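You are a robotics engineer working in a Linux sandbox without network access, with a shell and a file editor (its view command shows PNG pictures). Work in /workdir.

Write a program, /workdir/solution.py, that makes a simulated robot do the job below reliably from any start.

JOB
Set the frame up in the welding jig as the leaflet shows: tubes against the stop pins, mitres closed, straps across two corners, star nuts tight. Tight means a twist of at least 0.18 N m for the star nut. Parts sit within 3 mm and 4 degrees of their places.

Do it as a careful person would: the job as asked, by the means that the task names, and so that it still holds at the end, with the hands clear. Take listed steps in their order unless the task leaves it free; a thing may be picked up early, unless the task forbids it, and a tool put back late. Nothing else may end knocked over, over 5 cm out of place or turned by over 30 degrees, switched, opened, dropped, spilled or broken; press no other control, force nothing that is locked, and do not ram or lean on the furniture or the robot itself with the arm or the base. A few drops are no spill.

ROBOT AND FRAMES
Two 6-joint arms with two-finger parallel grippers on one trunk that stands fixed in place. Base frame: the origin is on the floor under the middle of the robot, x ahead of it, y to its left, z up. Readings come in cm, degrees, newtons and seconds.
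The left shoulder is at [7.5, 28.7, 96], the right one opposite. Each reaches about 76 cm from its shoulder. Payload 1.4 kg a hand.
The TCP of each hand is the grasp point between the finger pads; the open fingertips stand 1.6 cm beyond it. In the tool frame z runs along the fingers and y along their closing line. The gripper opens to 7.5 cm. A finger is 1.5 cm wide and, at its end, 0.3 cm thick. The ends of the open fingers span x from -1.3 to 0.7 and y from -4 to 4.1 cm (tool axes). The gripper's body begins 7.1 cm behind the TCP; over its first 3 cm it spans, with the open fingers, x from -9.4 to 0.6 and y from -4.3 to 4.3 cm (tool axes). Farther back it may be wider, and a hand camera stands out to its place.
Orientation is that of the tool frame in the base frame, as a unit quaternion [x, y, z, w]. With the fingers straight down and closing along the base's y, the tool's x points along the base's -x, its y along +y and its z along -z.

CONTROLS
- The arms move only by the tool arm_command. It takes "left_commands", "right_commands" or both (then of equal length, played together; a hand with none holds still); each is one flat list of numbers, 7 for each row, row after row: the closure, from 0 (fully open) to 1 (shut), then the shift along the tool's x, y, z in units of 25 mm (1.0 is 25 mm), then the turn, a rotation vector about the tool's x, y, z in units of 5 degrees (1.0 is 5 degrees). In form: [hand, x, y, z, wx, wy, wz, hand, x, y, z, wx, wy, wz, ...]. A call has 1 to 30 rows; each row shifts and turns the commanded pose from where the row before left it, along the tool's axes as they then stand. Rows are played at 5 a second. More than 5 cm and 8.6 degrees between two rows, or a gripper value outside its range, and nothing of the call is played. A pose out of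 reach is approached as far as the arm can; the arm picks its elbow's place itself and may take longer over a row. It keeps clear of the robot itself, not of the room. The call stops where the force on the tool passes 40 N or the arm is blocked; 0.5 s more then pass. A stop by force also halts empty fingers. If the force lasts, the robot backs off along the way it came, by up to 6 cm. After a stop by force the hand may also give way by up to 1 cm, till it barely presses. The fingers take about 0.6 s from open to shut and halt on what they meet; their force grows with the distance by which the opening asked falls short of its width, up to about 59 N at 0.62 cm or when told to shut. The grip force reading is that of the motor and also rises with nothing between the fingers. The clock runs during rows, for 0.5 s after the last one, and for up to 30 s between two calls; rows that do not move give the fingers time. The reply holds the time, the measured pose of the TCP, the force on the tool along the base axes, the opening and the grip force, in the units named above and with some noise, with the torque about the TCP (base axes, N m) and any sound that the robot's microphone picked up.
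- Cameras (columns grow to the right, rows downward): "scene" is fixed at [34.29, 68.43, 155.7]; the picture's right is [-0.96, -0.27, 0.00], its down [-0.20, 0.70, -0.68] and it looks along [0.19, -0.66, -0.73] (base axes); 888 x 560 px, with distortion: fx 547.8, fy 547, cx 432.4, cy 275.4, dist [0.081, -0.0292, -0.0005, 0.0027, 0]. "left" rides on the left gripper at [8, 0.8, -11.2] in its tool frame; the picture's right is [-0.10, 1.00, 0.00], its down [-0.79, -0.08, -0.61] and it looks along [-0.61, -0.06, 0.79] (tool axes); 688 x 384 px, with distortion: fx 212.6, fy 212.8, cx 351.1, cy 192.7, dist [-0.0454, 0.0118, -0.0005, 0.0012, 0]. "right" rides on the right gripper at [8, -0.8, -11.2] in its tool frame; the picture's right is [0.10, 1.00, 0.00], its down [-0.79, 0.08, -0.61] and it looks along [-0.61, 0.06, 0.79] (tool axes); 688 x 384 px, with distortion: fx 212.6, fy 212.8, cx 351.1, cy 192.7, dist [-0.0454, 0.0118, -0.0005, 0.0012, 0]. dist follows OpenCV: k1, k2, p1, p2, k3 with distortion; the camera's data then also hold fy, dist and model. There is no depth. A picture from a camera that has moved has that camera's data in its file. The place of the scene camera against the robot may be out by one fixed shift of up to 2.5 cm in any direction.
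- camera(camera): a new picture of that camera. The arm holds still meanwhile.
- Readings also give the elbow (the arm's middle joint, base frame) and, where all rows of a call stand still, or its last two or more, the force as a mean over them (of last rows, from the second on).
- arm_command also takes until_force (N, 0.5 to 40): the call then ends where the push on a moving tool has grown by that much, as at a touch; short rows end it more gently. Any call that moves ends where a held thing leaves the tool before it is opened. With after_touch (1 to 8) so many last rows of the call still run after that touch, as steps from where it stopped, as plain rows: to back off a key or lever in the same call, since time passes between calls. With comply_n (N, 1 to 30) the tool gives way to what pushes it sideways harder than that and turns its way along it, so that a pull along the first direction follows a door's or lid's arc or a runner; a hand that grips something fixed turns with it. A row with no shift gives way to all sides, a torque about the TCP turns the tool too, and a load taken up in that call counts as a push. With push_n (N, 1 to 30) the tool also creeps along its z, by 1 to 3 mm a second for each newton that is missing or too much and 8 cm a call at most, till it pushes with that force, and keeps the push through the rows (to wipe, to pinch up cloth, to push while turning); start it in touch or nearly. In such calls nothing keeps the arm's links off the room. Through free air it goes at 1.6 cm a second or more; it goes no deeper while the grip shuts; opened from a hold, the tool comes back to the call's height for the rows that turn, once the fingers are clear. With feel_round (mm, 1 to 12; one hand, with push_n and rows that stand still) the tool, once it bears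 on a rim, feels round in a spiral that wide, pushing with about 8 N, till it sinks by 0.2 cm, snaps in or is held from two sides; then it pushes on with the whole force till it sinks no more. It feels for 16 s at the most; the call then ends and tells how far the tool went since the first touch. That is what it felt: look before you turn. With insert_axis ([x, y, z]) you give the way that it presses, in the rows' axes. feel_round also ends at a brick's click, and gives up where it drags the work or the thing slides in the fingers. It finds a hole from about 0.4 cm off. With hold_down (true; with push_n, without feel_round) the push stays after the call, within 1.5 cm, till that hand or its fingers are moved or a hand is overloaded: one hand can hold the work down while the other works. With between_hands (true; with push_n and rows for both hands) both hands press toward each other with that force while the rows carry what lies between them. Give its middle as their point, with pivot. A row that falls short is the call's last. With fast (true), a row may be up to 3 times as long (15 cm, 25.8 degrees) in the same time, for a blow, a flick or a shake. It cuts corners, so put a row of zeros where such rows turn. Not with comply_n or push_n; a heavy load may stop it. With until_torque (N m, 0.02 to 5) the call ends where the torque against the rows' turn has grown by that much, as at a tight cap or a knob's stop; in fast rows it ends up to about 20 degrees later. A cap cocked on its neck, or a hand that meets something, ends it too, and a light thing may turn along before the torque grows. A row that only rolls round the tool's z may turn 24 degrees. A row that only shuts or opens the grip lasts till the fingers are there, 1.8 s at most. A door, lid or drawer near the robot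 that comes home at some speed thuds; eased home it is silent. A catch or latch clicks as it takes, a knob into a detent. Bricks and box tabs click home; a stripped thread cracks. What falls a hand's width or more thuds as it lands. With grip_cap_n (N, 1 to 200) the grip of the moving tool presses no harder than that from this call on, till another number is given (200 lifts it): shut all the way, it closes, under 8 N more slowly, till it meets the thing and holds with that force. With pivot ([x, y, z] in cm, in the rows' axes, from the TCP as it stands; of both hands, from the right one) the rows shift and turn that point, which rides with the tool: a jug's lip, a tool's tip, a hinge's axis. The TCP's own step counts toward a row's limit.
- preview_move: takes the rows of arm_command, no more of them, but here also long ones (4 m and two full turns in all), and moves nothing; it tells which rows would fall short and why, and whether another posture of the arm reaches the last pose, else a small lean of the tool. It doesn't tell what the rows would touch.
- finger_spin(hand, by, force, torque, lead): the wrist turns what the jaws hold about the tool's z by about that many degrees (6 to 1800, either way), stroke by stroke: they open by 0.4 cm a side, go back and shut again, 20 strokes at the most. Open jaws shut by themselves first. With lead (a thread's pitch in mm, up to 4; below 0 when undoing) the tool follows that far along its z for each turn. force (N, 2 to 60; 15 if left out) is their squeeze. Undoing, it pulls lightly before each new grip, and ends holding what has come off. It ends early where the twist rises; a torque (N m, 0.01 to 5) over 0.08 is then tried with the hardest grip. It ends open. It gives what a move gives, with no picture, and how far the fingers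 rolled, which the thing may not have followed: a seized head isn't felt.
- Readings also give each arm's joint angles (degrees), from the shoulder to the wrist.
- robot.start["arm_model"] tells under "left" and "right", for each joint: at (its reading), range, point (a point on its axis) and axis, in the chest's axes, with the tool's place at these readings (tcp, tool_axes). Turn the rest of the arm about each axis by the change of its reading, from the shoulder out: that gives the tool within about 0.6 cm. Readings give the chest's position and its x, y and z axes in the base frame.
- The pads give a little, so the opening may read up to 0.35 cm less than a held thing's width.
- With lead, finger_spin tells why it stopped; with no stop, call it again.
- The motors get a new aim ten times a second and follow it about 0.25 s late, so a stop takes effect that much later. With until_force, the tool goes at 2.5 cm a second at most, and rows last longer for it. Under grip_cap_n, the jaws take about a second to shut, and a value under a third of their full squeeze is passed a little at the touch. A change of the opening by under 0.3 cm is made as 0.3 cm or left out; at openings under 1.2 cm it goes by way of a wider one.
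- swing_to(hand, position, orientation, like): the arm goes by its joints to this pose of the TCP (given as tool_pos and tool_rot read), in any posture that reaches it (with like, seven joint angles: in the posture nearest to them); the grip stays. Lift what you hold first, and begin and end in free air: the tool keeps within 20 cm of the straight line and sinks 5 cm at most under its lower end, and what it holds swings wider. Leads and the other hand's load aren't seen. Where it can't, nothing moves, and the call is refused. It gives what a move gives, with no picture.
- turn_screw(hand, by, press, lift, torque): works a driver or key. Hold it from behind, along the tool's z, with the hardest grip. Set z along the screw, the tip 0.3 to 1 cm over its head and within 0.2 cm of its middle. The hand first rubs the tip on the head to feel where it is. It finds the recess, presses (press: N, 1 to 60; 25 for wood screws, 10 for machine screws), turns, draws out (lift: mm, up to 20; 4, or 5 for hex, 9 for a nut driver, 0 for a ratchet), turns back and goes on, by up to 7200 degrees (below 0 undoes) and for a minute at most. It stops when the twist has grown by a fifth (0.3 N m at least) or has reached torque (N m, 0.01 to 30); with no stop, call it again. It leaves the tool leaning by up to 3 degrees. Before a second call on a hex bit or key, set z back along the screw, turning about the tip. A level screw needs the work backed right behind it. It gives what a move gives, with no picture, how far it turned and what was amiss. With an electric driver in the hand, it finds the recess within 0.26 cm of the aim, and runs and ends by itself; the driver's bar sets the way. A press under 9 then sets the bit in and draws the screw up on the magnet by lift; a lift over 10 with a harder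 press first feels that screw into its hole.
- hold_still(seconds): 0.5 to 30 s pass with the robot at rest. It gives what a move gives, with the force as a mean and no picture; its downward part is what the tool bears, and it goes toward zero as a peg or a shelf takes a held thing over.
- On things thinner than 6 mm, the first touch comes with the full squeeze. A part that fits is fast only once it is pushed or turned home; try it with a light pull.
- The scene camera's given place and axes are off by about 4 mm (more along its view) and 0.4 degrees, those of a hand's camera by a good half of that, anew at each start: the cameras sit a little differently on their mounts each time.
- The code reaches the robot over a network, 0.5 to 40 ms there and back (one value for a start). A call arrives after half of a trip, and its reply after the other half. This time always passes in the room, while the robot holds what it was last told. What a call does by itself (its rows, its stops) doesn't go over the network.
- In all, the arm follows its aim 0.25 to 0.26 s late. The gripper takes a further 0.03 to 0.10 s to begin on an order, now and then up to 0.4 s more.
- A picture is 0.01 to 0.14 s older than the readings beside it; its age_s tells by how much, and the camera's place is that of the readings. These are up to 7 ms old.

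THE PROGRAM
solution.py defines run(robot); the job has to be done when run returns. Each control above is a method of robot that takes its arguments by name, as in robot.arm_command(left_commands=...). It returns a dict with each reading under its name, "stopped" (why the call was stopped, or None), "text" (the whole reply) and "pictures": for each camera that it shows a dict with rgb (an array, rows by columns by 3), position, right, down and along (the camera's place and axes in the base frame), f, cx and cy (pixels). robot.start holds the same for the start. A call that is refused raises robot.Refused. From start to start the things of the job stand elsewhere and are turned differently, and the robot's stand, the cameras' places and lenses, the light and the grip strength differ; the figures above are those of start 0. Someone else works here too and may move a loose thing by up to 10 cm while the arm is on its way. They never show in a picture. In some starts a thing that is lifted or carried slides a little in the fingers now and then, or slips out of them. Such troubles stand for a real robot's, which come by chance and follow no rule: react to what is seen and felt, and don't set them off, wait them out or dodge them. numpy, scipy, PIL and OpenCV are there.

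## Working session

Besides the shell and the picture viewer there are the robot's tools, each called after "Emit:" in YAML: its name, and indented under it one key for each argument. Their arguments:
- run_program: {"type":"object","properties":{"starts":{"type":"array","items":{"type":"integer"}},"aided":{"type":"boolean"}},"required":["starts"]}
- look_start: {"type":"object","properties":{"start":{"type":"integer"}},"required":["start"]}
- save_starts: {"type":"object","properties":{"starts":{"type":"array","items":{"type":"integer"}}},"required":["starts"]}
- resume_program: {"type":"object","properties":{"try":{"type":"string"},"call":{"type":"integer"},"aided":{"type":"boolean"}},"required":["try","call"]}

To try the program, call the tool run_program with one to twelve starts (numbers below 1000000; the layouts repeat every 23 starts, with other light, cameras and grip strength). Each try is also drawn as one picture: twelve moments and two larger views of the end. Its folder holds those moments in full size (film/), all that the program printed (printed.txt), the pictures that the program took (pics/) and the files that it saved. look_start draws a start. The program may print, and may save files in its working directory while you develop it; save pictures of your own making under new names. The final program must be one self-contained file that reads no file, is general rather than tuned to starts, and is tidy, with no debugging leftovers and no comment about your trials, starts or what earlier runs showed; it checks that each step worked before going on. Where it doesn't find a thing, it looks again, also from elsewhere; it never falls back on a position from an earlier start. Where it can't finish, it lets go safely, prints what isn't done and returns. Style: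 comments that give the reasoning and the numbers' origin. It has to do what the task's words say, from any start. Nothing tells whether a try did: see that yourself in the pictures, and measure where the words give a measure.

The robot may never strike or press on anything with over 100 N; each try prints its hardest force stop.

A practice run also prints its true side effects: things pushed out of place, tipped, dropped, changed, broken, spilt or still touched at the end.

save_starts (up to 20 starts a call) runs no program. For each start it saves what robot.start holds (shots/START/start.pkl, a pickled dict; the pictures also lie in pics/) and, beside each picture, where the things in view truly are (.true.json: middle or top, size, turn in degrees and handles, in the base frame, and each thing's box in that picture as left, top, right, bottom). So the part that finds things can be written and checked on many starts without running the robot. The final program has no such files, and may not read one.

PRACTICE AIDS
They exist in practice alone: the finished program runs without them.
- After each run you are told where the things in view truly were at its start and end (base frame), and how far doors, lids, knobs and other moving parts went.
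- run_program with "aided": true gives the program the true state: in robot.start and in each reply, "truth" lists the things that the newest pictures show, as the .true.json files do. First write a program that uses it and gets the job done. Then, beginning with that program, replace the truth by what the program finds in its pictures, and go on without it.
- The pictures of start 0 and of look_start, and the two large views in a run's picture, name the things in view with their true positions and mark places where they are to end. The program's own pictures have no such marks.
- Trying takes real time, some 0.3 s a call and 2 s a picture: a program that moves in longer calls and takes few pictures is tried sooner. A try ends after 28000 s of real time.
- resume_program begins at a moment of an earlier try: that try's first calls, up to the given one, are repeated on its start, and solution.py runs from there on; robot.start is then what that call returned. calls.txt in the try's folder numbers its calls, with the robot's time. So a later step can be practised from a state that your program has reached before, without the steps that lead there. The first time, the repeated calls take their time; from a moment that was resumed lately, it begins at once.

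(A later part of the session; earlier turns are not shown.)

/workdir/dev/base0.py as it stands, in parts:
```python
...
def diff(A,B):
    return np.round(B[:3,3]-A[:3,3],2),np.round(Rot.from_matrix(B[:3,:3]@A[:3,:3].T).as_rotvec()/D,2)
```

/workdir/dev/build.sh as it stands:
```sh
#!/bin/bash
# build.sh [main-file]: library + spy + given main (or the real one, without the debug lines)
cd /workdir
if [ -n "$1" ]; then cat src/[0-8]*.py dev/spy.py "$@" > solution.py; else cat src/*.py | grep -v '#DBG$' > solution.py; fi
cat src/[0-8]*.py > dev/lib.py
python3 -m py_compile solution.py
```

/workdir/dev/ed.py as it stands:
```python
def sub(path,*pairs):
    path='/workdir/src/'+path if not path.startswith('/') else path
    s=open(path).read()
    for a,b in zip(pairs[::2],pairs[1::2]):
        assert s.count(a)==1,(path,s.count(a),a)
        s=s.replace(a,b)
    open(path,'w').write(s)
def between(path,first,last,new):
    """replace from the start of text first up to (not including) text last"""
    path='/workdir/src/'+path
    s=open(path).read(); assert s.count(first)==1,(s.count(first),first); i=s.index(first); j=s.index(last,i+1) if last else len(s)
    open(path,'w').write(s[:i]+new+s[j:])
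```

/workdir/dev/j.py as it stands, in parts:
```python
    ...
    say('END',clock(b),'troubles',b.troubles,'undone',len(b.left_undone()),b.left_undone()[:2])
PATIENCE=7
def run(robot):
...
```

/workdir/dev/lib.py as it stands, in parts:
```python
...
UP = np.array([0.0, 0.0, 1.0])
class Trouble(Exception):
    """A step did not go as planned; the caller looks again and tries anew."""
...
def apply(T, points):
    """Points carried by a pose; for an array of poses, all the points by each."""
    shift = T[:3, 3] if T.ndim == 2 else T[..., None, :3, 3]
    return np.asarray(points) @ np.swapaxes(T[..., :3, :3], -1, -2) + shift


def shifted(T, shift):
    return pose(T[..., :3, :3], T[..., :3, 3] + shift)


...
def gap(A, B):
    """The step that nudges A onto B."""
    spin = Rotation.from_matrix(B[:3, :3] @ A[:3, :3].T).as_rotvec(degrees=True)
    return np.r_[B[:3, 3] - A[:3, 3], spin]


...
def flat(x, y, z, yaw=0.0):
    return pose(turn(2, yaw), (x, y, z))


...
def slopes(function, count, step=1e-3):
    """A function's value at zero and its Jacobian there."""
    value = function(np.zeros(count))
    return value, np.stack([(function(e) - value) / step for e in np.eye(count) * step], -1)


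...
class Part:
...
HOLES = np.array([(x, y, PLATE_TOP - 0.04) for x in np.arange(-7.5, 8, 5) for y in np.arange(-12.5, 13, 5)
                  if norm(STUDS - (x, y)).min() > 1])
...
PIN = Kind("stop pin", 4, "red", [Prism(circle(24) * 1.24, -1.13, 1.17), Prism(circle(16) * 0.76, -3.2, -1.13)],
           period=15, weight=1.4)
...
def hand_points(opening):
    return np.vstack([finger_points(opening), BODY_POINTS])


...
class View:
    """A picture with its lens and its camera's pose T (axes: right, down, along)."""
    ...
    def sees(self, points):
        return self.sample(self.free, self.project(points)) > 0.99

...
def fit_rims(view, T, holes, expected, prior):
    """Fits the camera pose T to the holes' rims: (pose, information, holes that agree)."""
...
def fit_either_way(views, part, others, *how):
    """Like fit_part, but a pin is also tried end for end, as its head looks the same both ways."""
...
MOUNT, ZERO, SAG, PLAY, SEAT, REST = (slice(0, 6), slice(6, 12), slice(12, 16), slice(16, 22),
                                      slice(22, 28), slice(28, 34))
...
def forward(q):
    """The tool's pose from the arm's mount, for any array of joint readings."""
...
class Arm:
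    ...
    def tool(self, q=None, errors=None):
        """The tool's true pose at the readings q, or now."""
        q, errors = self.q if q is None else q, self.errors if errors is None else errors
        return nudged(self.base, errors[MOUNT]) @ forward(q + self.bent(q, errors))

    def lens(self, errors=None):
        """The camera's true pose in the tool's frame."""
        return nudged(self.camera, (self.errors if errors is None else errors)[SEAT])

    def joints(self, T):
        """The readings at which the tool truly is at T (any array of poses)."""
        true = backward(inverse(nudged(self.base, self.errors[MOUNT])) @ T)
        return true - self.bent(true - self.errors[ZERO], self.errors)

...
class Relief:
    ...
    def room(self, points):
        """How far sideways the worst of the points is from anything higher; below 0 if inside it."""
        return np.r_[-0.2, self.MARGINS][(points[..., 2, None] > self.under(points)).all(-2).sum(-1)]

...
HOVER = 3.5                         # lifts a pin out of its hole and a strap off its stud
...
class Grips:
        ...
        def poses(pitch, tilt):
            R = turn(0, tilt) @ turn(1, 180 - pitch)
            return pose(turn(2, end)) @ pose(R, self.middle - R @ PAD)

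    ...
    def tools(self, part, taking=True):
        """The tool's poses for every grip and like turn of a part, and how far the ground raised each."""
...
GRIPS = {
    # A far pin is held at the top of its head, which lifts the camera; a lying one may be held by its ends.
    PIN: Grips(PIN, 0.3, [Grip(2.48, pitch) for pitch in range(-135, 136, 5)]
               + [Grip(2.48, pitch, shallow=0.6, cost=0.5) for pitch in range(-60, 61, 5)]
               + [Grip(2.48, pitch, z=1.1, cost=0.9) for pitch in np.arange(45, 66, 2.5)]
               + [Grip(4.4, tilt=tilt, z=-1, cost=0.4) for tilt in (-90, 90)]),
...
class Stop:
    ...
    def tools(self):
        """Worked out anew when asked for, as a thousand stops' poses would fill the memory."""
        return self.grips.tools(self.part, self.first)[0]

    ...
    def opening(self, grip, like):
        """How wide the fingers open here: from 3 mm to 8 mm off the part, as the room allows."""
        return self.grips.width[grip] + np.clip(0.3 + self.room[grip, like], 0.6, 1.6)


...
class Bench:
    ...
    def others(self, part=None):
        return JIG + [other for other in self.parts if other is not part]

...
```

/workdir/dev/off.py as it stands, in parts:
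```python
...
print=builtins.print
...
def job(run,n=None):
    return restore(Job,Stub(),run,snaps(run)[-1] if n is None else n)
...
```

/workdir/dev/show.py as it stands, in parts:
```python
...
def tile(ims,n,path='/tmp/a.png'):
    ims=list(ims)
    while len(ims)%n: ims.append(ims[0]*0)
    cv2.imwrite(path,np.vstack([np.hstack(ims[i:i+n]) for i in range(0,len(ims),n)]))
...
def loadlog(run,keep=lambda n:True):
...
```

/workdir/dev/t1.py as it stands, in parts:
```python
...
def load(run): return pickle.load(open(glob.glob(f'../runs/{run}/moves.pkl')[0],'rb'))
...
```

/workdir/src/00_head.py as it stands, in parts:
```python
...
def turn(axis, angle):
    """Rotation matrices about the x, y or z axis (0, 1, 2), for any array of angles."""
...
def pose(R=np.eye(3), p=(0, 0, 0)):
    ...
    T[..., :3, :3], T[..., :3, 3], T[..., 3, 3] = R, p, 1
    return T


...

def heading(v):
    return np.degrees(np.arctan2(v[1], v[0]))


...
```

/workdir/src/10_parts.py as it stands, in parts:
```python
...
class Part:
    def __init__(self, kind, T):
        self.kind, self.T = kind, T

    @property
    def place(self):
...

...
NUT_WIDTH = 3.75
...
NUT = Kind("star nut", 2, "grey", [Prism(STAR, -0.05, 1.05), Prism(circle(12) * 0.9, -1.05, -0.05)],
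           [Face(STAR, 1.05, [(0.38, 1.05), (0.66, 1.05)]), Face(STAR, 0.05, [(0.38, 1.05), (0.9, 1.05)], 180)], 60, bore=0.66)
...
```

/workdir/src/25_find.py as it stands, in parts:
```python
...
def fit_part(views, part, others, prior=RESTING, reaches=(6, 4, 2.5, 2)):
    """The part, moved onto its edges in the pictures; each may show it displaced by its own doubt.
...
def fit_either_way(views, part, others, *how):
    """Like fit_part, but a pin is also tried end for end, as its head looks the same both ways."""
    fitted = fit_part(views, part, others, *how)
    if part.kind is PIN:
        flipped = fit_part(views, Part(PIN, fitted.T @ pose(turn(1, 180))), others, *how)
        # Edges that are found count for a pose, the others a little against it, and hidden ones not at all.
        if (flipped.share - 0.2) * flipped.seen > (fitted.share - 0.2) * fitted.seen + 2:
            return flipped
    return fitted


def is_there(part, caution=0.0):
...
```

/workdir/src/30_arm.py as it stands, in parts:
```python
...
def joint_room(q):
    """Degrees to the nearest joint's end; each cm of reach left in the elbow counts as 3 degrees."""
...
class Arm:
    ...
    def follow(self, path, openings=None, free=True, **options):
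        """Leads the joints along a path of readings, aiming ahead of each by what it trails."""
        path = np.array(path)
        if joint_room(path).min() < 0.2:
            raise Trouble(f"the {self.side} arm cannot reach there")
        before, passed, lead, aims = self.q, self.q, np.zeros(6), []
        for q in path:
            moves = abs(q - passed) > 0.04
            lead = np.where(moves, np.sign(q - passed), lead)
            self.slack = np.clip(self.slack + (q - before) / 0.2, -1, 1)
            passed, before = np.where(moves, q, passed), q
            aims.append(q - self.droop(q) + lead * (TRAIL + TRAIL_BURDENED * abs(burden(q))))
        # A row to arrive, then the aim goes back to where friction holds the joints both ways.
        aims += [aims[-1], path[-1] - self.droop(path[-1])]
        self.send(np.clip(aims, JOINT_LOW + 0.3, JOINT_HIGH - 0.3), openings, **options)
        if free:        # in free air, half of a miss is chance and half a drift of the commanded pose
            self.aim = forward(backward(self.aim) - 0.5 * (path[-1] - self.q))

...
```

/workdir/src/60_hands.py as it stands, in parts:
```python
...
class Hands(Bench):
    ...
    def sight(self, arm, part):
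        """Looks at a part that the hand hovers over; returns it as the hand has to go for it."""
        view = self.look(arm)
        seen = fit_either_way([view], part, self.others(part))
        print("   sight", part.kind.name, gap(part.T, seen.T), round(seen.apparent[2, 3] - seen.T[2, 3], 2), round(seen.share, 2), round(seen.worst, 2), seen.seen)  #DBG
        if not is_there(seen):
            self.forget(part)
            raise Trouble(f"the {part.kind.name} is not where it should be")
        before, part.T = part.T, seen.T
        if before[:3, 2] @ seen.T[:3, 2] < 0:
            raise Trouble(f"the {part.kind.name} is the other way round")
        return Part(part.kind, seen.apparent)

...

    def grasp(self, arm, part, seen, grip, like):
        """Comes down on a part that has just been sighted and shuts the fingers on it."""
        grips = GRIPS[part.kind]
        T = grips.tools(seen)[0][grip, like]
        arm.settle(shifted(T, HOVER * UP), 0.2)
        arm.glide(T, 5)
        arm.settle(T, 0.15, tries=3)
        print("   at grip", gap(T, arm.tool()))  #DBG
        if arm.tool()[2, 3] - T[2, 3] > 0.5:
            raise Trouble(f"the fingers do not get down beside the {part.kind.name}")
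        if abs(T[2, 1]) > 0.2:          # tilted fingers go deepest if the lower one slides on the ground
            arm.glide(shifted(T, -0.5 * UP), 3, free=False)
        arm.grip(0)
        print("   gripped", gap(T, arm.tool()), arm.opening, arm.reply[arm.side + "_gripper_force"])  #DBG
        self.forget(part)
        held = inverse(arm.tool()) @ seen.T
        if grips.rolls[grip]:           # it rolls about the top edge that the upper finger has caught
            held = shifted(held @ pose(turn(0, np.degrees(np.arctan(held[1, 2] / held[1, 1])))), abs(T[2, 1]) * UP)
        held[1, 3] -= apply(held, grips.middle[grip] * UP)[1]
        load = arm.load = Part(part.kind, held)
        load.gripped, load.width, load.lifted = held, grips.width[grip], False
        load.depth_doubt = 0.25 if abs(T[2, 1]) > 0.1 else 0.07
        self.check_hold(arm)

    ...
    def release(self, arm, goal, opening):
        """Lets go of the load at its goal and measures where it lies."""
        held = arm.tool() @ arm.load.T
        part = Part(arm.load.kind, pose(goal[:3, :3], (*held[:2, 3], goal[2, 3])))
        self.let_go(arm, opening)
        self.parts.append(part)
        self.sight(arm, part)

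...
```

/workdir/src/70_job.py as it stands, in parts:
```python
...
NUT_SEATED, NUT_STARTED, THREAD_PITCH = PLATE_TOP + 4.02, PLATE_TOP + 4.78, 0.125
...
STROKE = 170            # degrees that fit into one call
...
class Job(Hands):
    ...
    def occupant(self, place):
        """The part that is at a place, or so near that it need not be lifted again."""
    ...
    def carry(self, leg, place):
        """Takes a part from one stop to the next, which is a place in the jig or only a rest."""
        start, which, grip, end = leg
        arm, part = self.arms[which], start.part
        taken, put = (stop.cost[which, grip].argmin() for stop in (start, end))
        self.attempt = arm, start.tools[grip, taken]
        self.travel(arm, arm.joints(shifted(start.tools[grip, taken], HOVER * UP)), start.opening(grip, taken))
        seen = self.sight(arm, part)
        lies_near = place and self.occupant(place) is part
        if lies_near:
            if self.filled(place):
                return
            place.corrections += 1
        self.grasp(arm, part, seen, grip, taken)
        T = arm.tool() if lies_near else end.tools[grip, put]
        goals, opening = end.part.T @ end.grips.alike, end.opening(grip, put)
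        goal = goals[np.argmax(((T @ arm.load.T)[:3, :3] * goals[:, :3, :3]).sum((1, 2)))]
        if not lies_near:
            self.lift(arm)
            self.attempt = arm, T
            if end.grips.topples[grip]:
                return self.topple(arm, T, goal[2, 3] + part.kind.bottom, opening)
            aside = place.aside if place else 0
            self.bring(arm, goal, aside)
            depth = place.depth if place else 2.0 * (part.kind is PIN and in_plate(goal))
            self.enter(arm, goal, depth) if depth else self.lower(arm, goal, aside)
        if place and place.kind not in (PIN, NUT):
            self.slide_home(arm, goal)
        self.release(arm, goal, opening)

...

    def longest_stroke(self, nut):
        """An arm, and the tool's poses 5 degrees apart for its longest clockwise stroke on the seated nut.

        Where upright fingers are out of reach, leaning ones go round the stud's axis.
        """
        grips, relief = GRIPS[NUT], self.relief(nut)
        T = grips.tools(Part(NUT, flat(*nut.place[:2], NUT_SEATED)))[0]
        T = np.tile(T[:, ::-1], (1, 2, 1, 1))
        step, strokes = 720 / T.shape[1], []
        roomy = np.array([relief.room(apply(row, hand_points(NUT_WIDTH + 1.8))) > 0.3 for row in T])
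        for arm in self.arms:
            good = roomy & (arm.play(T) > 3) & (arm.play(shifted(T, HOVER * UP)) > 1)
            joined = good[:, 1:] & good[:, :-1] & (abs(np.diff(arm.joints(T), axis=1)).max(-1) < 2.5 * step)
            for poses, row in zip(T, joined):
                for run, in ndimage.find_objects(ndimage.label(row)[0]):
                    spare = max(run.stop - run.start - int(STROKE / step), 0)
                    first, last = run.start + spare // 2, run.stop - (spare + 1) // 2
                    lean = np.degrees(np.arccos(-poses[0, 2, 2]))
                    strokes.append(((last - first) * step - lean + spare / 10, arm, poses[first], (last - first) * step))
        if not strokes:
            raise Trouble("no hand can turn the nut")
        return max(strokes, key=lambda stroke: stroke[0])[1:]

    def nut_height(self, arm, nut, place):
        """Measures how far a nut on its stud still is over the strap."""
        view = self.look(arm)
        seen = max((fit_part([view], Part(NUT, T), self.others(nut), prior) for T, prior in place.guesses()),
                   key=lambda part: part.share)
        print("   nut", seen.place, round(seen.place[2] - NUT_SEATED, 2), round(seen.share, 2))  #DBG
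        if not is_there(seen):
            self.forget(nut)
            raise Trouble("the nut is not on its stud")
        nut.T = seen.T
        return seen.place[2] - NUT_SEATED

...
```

```bash
cd /workdir/dev; cat off.py; cat > x2.py <<'E'
from show import *
from off import *
import pickle
np.set_printoptions(suppress=True,precision=2,linewidth=200)
for run,s,n in (('043_start76',822,824),('043_start99',856,858)):
    b=job(run,s); a=b.arms[0]; print('errors',a.errors[ZERO],a.errors[MOUNT],'sd',np.sqrt(np.diag(a.spread))[ZERO])
    L=[e for e in pickle.load(open(f'/workdir/runs/{run}/log.pkl','rb')) if e['n']==n][0]
    v=loadlog(run,lambda k:k==n)[0]; T0=v.T; q=L['q']
    print('model now vs logged',gap(T0,a.tool(q)@a.lens()))
    best=[]
    for j in range(6):
        for d in np.arange(-8,8.1,1):
            T=a.tool(q+d*np.eye(6)[j])@a.lens(); v.T=T
            hs=HOLES[v.sees(HOLES)]
            T2,_,ag=fit_rims(v,T,hs,T,np.diag(1/np.array([.3,.3,.3,1,1,1])**2)); best.append((ag.sum(),j,d,T2))
    best.sort(key=lambda x:-x[0]); print([x[:3] for x in best[:6]]); T=best[0][3]; print('gap',gap(T0,T))
    m,J=slopes(lambda s:gap(T,a.tool(q+s)@a.lens())*[1,1,1,.3,.3,.3],6); s=-np.linalg.solve(J.T@J+0.003*np.eye(6),J.T@m); print('joints',s,'res',m+J@s)
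E
python3 x2.py
```

```text
from show import *
import glob,os
class Stub:
    Refused=Exception
    def __init__(s,start=None): s.start=start
os.chdir('/tmp'); exec(open('/workdir/dev/spy.py').read()); os.chdir('/workdir/dev'); exec(open('/workdir/dev/h.py').read())
print=builtins.print
def snaps(run): return sorted(int(f.split('snap')[1][:-4]) for f in glob.glob(f'/workdir/runs/{run}/snap*.pkl'))
def job(run,n=None):
    return restore(Job,Stub(),run,snaps(run)[-1] if n is None else n)
def relief_image(b,k=1):
    h=b.relief().heights[...,0]; return cv2.applyColorMap(np.clip(h*25,0,255).astype(np.uint8),cv2.COLORMAP_TURBO)[150:450,200:700][::-1,::-1]
errors [ 0.    0.42 -0.99 -3.8  -1.18  0.07] [-4.33  0.99  0.12 -0.15 -0.83 -0.14] sd [0.3  0.26 0.2  0.1  0.04 0.21]
model now vs logged [-0.01 -0.09  0.03 -0.14 -0.07 -0.06]
[(np.int64(9), 1, np.float64(-1.0)), (np.int64(9), 2, np.float64(-3.0)), (np.int64(9), 2, np.float64(-2.0)), (np.int64(9), 2, np.float64(-1.0)), (np.int64(7), 1, np.float64(-2.0)), (np.int64(1), 0, np.float64(-8.0))]
gap [ 0.24 -0.13  0.89 -0.93 -2.39  0.1 ]
joints [ 0.02 -1.31  0.34 -1.09 -0.21 -0.04] res [ 0.1  -0.05  0.03  0.06  0.1  -0.03]
errors [-0.    0.37 -1.11 -3.7  -1.15  0.23] [-4.43  0.92  0.09 -0.14 -0.9   0.07] sd [0.3  0.22 0.18 0.09 0.03 0.2 ]
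model now vs logged [ 0.04 -0.   -0.   -0.01 -0.11  0.07]
[(np.int64(11), 2, np.float64(-6.0)), (np.int64(9), 2, np.float64(-5.0)), (np.int64(9), 2, np.float64(-4.0)), (np.int64(1), 0, np.float64(-8.0)), (np.int64(1), 0, np.float64(-5.0)), (np.int64(1), 0, np.float64(0.0))]
gap [ 0.88 -0.4   2.07 -2.09 -4.74  0.32]
joints [-0.02 -1.91 -1.27 -1.61  0.09 -0.29] res [ 0.04 -0.02  0.01  0.03  0.05 -0.01]
```

```bash
cd /workdir/dev; cat > x2.py <<'E'
from show import *
from off import *
import pickle
np.set_printoptions(suppress=True,precision=2,linewidth=200)
for run,s,n in (('043_start76',822,824),('043_start99',856,858)):
    b=job(run,s); a=b.arms[0]
    LL=pickle.load(open(f'/workdir/runs/{run}/log.pkl','rb'))
    for L in LL:
        if n-3<=L['n']<=n+16:
            p=dict(L['pic']); p['rgb']=np.zeros((4,4,3),np.uint8); v=View(p)
            print(L['n'],L['side'],L['holes'],L['q'],'given-model',gap(a.mount@forward(L['q'])@a.camera,v.T))
print(pickle.load(open('/workdir/shots/7/start.pkl','rb'))['arm_model']['left']['range'])
import glob
for f in sorted(glob.glob('/workdir/runs/04[03]_*/moves.pkl')+glob.glob('/workdir/runs/039_*/moves.pkl')):
    for m in pickle.load(open(f,'rb')):
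        miss=m['q']-m['path'][-1]
        if m['free'] and abs(miss).max()>2.5: print(f[14:26],m['n'],len(m['path']),m['path'][-1],miss)
E
python3 x2.py | cut -c1-170 | head -60
```

```text
822 left 4 [  3.41  44.67  72.38  67.6    1.3  -80.5 ] given-model [ 0.03 -0.13 -0.01 -0.05  0.04  0.04]
824 left 0 [-22.04  70.54  24.6   87.77 -23.79 -82.61] given-model [-0.   -0.12 -0.01 -0.07 -0.16 -0.  ]
829 left 12 [ -5.62  42.79  67.88  55.59  15.41 -91.7 ] given-model [ 0.02 -0.09  0.04  0.01 -0.03  0.05]
832 left 13 [-26.49  40.69  77.26  45.87 -17.4   97.81] given-model [ 0.1   0.02  0.06 -0.03 -0.02 -0.01]
834 left 7 [-33.37  44.84  71.72  58.2   -3.3   95.5 ] given-model [ 0.15 -0.    0.02 -0.08  0.02 -0.06]
837 left 0 [-22.32  68.49  27.29  85.2  -23.49 -82.1 ] given-model [-0.03 -0.06  0.02 -0.08 -0.07 -0.02]
856 left 7 [  3.01  46.18  69.93  68.34   1.5  -68.89] given-model [ 0.06  0.02  0.06 -0.02 -0.1   0.02]
858 left 0 [-22.27  70.48  22.8   88.22 -23.71 -82.8 ] given-model [ 0.04 -0.04  0.04 -0.09 -0.1  -0.04]
[[-148.0, 173.0], [-88.0, 118.0], [0.0, 0.0], [2.0, 175.0], [-88.0, 88.0], [2.0, 178.0], [-118.0, 118.0]]
039_start64/ 428 29 [-31.51  60.92  40.05  76.78 -11.25 -83.2 ] [ 0.09  1.35 -2.95  1.74  0.26 -0.4 ]
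040_start67/ 294 4 [-51.66  73.42  37.77  63.39  -0.09  41.53] [ 0.15  0.5  -3.07  1.6   0.2   0.18]
040_start72/ 456 28 [-30.19  62.72  36.87  80.5   -7.75 -82.6 ] [ 0.09  1.61 -3.67  2.38 -0.05 -0.81]
040_start76/ 720 1 [-22.34  68.08  28.43  85.62 -23.49 -82.6 ] [ 0.14 -0.85  2.78 -1.32 -0.01  0.  ]
043_start68/ 544 25 [-36.21  65.07  34.65  68.84 -33.7  -68.34] [-0.03  1.82 -3.67  2.22  0.11 -0.57]
043_start76/ 557 39 [ -3.8   72.18  33.14  77.68  20.29 -94.59] [-0.11  1.26 -4.13  2.71  0.   -0.22]
043_start76/ 823 13 [-22.22  66.89  29.83  84.24 -23.75 -82.1 ] [ 0.18  3.64 -5.23  3.54 -0.04 -0.5 ]
043_start76/ 836 39 [-22.26  66.89  29.87  84.23 -23.71 -82.15] [-0.06  1.61 -2.58  0.96  0.21  0.04]
043_start76/ 883 25 [-22.21  65.75  39.58  75.51 -23.64 -82.11] [-0.08 -1.27  2.8  -2.02 -0.16  0.11]
043_start91/ 641 26 [-36.22  65.11  34.58  68.88 -33.53 -68.29] [ 0.21  1.66 -3.5   2.22  0.43 -0.71]
043_start99/ 609 3 [ -3.93  73.71  37.06  72.04  20.49 -94.79] [-0.01  1.81 -4.44  4.17 -0.09 -0.11]
043_start99/ 857 13 [-22.31  66.84  29.7   84.29 -23.61 -82.17] [ 0.04  3.64 -6.9   3.94 -0.1  -0.63]
```

```bash
cd /workdir/dev; cat > /tmp/e.py <<'E'
import sys; sys.path.insert(0,'/workdir/dev')
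from ed import *
sub('25_find.py','''    """Like fit_part, but a pin is also tried end for end, as its head looks the same both ways."""
    fitted = fit_part(views, part, others, *how)
    if part.kind is PIN:
        flipped = fit_part(views, Part(PIN, fitted.T @ pose(turn(1, 180))), others, *how)
        # Edges that are found count for a pose, the others a little against it, and hidden ones not at all.
        if (flipped.share - 0.2) * flipped.seen > (fitted.share - 0.2) * fitted.seen + 2:
''','''    """Like fit_part, but a pin is also tried end for end, as its head looks the same both ways.

    Behind an upright pin there are many edges that pass for a shank, so one picture does not tell.
    """
    fitted, upright = fit_part(views, part, others, *how), abs(part.T[2, 2]) > 0.7
    if part.kind is PIN and len(views) > upright:
        flipped = fit_part(views, Part(PIN, fitted.T @ pose(turn(1, 180))), others, *how)
        chance = 0.3 if upright else 0.2        # the share of edges that is found where there are none
        if (flipped.share - chance) * flipped.seen > (fitted.share - chance) * fitted.seen + 2:
''')
sub('30_arm.py','''        if joint_room(path).min() < 0.2:
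''','''        if joint_room(path).min() < min(0.2, joint_room(self.q) - 0.5):     # it may always come back from an end
''')
sub('60_hands.py','''    def grasp(self, arm, part, seen, grip, like):''','''    def grasp(self, arm, part, seen, grip):''',
'''        T = grips.tools(seen)[0][grip, like]
''','''        T = most_like(grips.tools(seen)[0][grip], arm.tool())
''')
sub('00_head.py','''def heading(v):''','''def most_like(poses, T):
    """The pose that is turned least from T."""
    return poses[(poses[:, :3, :3] * T[:3, :3]).sum((1, 2)).argmax()]


def heading(v):''')
sub('70_job.py','self.grasp(arm, part, seen, grip, taken)','self.grasp(arm, part, seen, grip)',
'''        goals, opening = end.part.T @ end.grips.alike, end.opening(grip, put)
        goal = goals[np.argmax(((T @ arm.load.T)[:3, :3] * goals[:, :3, :3]).sum((1, 2)))]
''','''        goal, opening = most_like(end.part.T @ end.grips.alike, T @ arm.load.T), end.opening(grip, put)
''')
E
python3 /tmp/e.py; ./build.sh dev/h.py dev/j.py; grep -n -B3 -A8 "other way" ../runs/043_start98/dbg.txt | cut -c1-150 | head -40; python3 s7.py 043_start98:201 043_start98:205
```

```text
51-   [113] seat tip [0.27 0.09 0.11] rot [ 0.02 -0.92  0.33] F [-0.9  0.3 -1.6] M [-0.01 -0.05 -0.02] open 2.39 
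52-   [114] seen tip [0.29 0.1  0.13] rot [ 0.06 -0.96  0.32] F [-0.9  0.3 -1.6] M [-0.01 -0.05 -0.02] open 2.39 
53-   sight stop pin [  -0.13   -0.06   -0.   -155.88   90.     -0.  ] -0.01 0.55 0.55 84
54:Trouble: the stop pin is the other way round
55-RECOVER [118 237s cpu43]
56-   review stop pin [ 2.61 12.54  3.8 ] [  -0.06   -0.02   -0.   -155.88   90.     -0.01] 0.89 97
57-   picked out; missing [] [129 267s cpu44]
58-LEG [129 267s cpu48] R stop pin p120 t0 [ 16.41 -20.69   1.24] lean33 j6 r0.6 [-15.1  -28.5    1.24] lean30 j38 r2.2 None
59-   sight stop pin [ 0.48  0.14 -0.    0.   -0.   -1.14] -0.04 0.69 0.6 84
60-   at grip [ 0.02 -0.06  0.17  0.03 -0.1  -0.17]
61-   gripped [ 0.21  0.11 -0.12  0.19 -0.55  0.16] 2.39 51.5
62-   lifted [ 0.2   0.08  0.55  0.45 -0.71 -0.02]
--
93-   [191] low tip [0.16 0.16 0.42] rot [ 0.16 -0.04  0.13] F [ 0.1  0.3 -0.3] M [-0.02  0.01 -0.02] open 2.37 
94-   [192] seat tip [0.   0.03 0.02] rot [ 0.21 -0.17 -0.05] F [ 0.3 -1.5  1.5] M [-0.05 -0.04 -0.01] open 2.37 
95-   sight stop pin [ -0.42  -0.38  -0.   150.75  86.47  46.57] -0.04 0.61 0.55 61
96:Trouble: the stop pin is the other way round
97-RECOVER [196 393s cpu54]
98-   review long tube [ 3.39 32.94  1.  ] [-0.03  0.07  0.    0.   -0.01  0.22] 0.83 121
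99-   review short tube [-5.16 22.73  1.  ] [-0.02 -0.02  0.   -0.   -0.   -0.04] 0.91 108
100-   review short tube [-7.37 35.89  1.  ] [-0.03 -0.03  0.   -0.   -0.   -0.09] 0.91 162
101-   review stop pin [-15.52  37.15   1.24] [  0.01  -0.12  -0.   151.36  85.29  46.55] 0.58 212
102-   picked out; missing [] [205 408s cpu55]
103-LEG [205 408s cpu55] L stop pin p50 t0 [-15.5   37.04   1.24] lean40 j15 r2.2 [-2.5 12.5  3.8] lean50 j28 r1.4 stop pin at (-2.5, 12.5)
104-   sight stop pin [ 0.06 -0.11 -0.    0.    0.   -0.84] -0.02 0.56 0.57 73
--
114-   [223] seat tip [ 0.13  0.   -0.02] rot [-0.3  -0.43 -0.11] F [-0.7 -0.6 -0.4] M [-0.02 -0.01  0.03] open 2.39 
115-   [224] seen tip [ 0.14  0.04 -0.01] rot [-0.27 -0.45 -0.06] F [-0.7 -0.6 -0.4] M [-0.02 -0.01  0.03] open 2.39 
116-   sight stop pin [ -0.11  -0.04  -0.    46.59 173.87  -0.  ] 0.0 0.46 0.57 84
117:Trouble: the stop pin is the other way round
118-RECOVER [228 443s cpu56]
119-   review short tube [-5.18 22.71  1.  ] [ 0.01 -0.03  0.   -0.   -0.    0.3 ] 0.93 103
120-   review stop pin [-7.52 -7.49  3.8 ] [-0.02 -0.02 -0.   -0.   -0.   -0.  ] 0.76 48
121-   review stop pin [ 2.55 12.52  3.8 ] [-0.02  0.01 -0.   -0.    0.   -0.  ] 0.85 150
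122-   review stop pin [-7.45  7.48  3.8 ] [-0.05 -0.01 -0.   -0.    0.    0.  ] 0.83 99
123-   review stop pin [-2.49 12.51  3.8 ] [ -0.04   0.03   0.    46.59 173.87  -0.  ] 0.84 148
124-   picked out; missing [] [237 462s cpu56]
125-LEG [237 462s cpu58] L short tube p0 t0 [-5.17 22.68  1.  ] lean0 j39 r2.2 [ 0.   10.25  3.6 ] lean0 j24 r0.2 left tube
```

View /tmp/a.png

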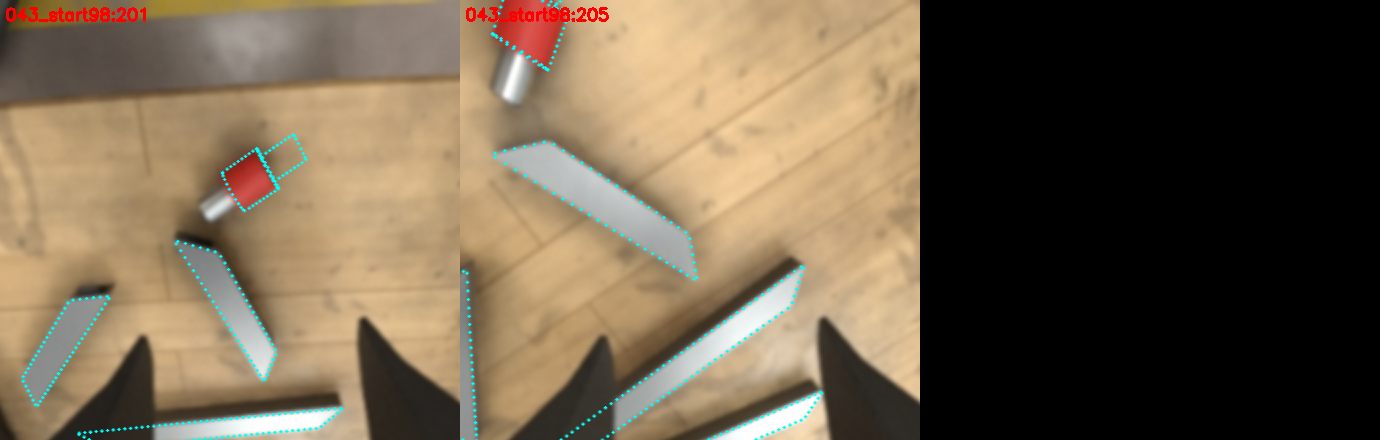

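```bash
cd /workdir/dev; cat > /tmp/e.py <<'E'
import sys; sys.path.insert(0,'/workdir/dev')
from ed import *
sub('10_parts.py','''    def __init__(self, kind, T):
        self.kind, self.T = kind, T
''','''    """A thing at its pose T; put tells that a hand has laid it there."""

    def __init__(self, kind, T, put=False):
        self.kind, self.T, self.put = kind, T, put
''')
sub('60_hands.py','''        seen = fit_either_way([view], part, self.others(part))
''','''        seen = (fit_part if part.put else fit_either_way)([view], part, self.others(part))
''','''(*held[:2, 3], goal[2, 3])))''','''(*held[:2, 3], goal[2, 3])), put=True)''')
between('70_job.py','    def longest_stroke','    def nut_height','''    def longest_stroke(self, nut):
        """An arm, the tool's pose at the start of its best clockwise stroke on the seated nut, and that stroke's arc.

        Where upright fingers are out of reach, leaning ones go round the stud's axis.
        """
        grips, relief = GRIPS[NUT], self.relief(nut)
        T = grips.tools(Part(NUT, flat(*nut.place[:2], NUT_SEATED)))[0]
        T = np.tile(T[:, ::-1], (1, 2, 1, 1))
        step, strokes = 720 / T.shape[1], []
        roomy = np.array([relief.room(apply(row, hand_points(NUT_WIDTH + 1.8))) > 0.3 for row in T])
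        for arm in self.arms:
            play = np.minimum(arm.play(T), arm.play(shifted(T, HOVER * UP)) + 2)
            even = abs(np.diff(arm.joints(T), axis=1)).max(-1) < 2.5 * step
            for least in (3, 5, 8):
                good = roomy & (play > least)
                for poses, row in zip(T, good[:, 1:] & good[:, :-1] & even):
                    for run, in ndimage.find_objects(ndimage.label(row)[0]):
                        spare = max(run.stop - run.start - int(STROKE / step), 0)
                        first, last = run.start + spare // 2, run.stop - (spare + 1) // 2
                        arc, lean = (last - first) * step, np.degrees(np.arccos(-poses[0, 2, 2]))
                        # Nearly stretched, the arm wavers; so joint travel in hand is worth a shorter stroke.
                        strokes.append((arc - lean + spare / 10 + 40 * np.log(least), arm, poses[first], arc))
        if not strokes:
            raise Trouble("no hand can turn the nut")
        return max(strokes, key=lambda stroke: stroke[0])[1:]

''')
E
python3 /tmp/e.py; ./build.sh dev/h.py dev/j.py; cat > x2.py <<'E'
from off import *
for run in sorted(glob.glob('/workdir/runs/039_*')+glob.glob('/workdir/runs/043_*')):
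    run=os.path.basename(run); b=job(run); out=[]
    for pl in b.steps[-1]:
        nut=b.occupant(pl) or Part(NUT,pl.T)
        a,T,arc=b.longest_stroke(nut); out.append(f'{a.side} {arc:.0f} lean {np.degrees(np.arccos(-T[2,2])):.0f} play {a.play(T):.1f} {a.play(shifted(T,HOVER*UP)):.1f}')
    print(run,out,[l.split()[1:4] for l in open(f'/workdir/runs/{run}/dbg.txt') if 'stroke' in l][-1])
E
python3 x2.py | cut -c1-190
```

```text
039_start58 ['left 168 lean 0 play 37.2 32.6', 'left 168 lean 10 play 7.0 4.5'] ['left', '168.0', '10.000000000000012']
039_start59 ['left 168 lean 0 play 42.0 35.7', 'left 168 lean 5 play 15.2 12.5'] ['left', '168.0', '4.999999999999992']
039_start60 ['left 168 lean 0 play 40.4 36.4', 'left 168 lean 0 play 20.5 17.8'] ['left', '168.0', '0.0']
039_start61 ['left 168 lean 0 play 42.7 38.7', 'left 168 lean 0 play 36.5 32.3'] ['left', '168.0', '0.0']
039_start62 ['left 168 lean 0 play 37.4 32.6', 'left 168 lean 10 play 6.8 4.3'] ['left', '168.0', '10.000000000000012']
039_start63 ['left 168 lean 0 play 38.6 38.6', 'left 168 lean 0 play 23.0 20.2'] ['left', '168.0', '0.0']
039_start64 ['left 168 lean 0 play 36.1 32.2', 'left 168 lean 10 play 6.6 4.1'] ['left', '168.0', '10.000000000000012']
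039_start65 ['left 168 lean 0 play 40.1 36.4', 'left 168 lean 5 play 15.4 12.7'] ['left', '168.0', '0.0']
043_start100 ['left 168 lean 0 play 19.7 17.0', 'right 132 lean 50 play 9.7 7.9'] ['right', '132.0', '34.999999999999986']
043_start68 ['left 168 lean 0 play 22.5 19.8', 'left 126 lean 45 play 8.7 6.7'] ['left', '132.0', '34.999999999999986']
043_start75 ['left 168 lean 0 play 37.5 30.8', 'left 168 lean 5 play 16.7 14.0'] ['left', '168.0', '0.0']
043_start76 ['left 168 lean 0 play 23.0 20.2', 'left 144 lean 35 play 8.5 6.1'] ['left', '156.0', '25.000000000000004']
043_start91 ['left 168 lean 0 play 22.4 19.7', 'left 126 lean 45 play 8.7 6.7'] ['left', '132.0', '34.999999999999986']
043_start93 ['left 168 lean 0 play 20.4 17.6', 'right 138 lean 45 play 8.3 6.1'] ['right', '144.0', '34.999999999999986']
043_start98 ['left 168 lean 0 play 37.6 30.9', 'left 168 lean 5 play 16.7 14.0'] ['left', '168.0', '0.0']
043_start99 ['left 168 lean 0 play 23.1 20.3', 'left 144 lean 35 play 8.8 6.4'] ['left', '156.0', '25.000000000000004']
```

```bash
cd /workdir/dev; sed -i 's/for least in (3, 5, 8):/for least in (3, 5):/; s/40 \* np.log(least)/10 * least/' ../src/70_job.py; ./build.sh dev/h.py dev/j.py; python3 x2.py | cut -c1-190 | grep 043
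```

```text
043_start100 ['left 168 lean 0 play 19.7 17.0', 'right 132 lean 40 play 6.0 3.9'] ['right', '132.0', '34.999999999999986']
043_start68 ['left 168 lean 0 play 22.5 19.8', 'left 132 lean 40 play 6.8 4.7'] ['left', '132.0', '34.999999999999986']
043_start75 ['left 168 lean 0 play 37.5 30.8', 'left 168 lean 5 play 16.7 14.0'] ['left', '168.0', '0.0']
043_start76 ['left 168 lean 0 play 23.0 20.2', 'left 144 lean 25 play 5.9 3.4'] ['left', '156.0', '25.000000000000004']
043_start91 ['left 168 lean 0 play 22.4 19.7', 'left 132 lean 40 play 6.8 4.6'] ['left', '132.0', '34.999999999999986']
043_start93 ['left 168 lean 0 play 20.4 17.6', 'right 138 lean 35 play 5.6 3.2'] ['right', '144.0', '34.999999999999986']
043_start98 ['left 168 lean 0 play 37.6 30.9', 'left 168 lean 5 play 16.7 14.0'] ['left', '168.0', '0.0']
043_start99 ['left 168 lean 0 play 23.1 20.3', 'left 150 lean 30 play 7.6 5.1'] ['left', '156.0', '25.000000000000004']
```

```bash
cd /workdir; sed -i 's/^PATIENCE=7/PATIENCE=12/' dev/j.py; dev/build.sh dev/h.py dev/j.py
```

```text
(no output)
```

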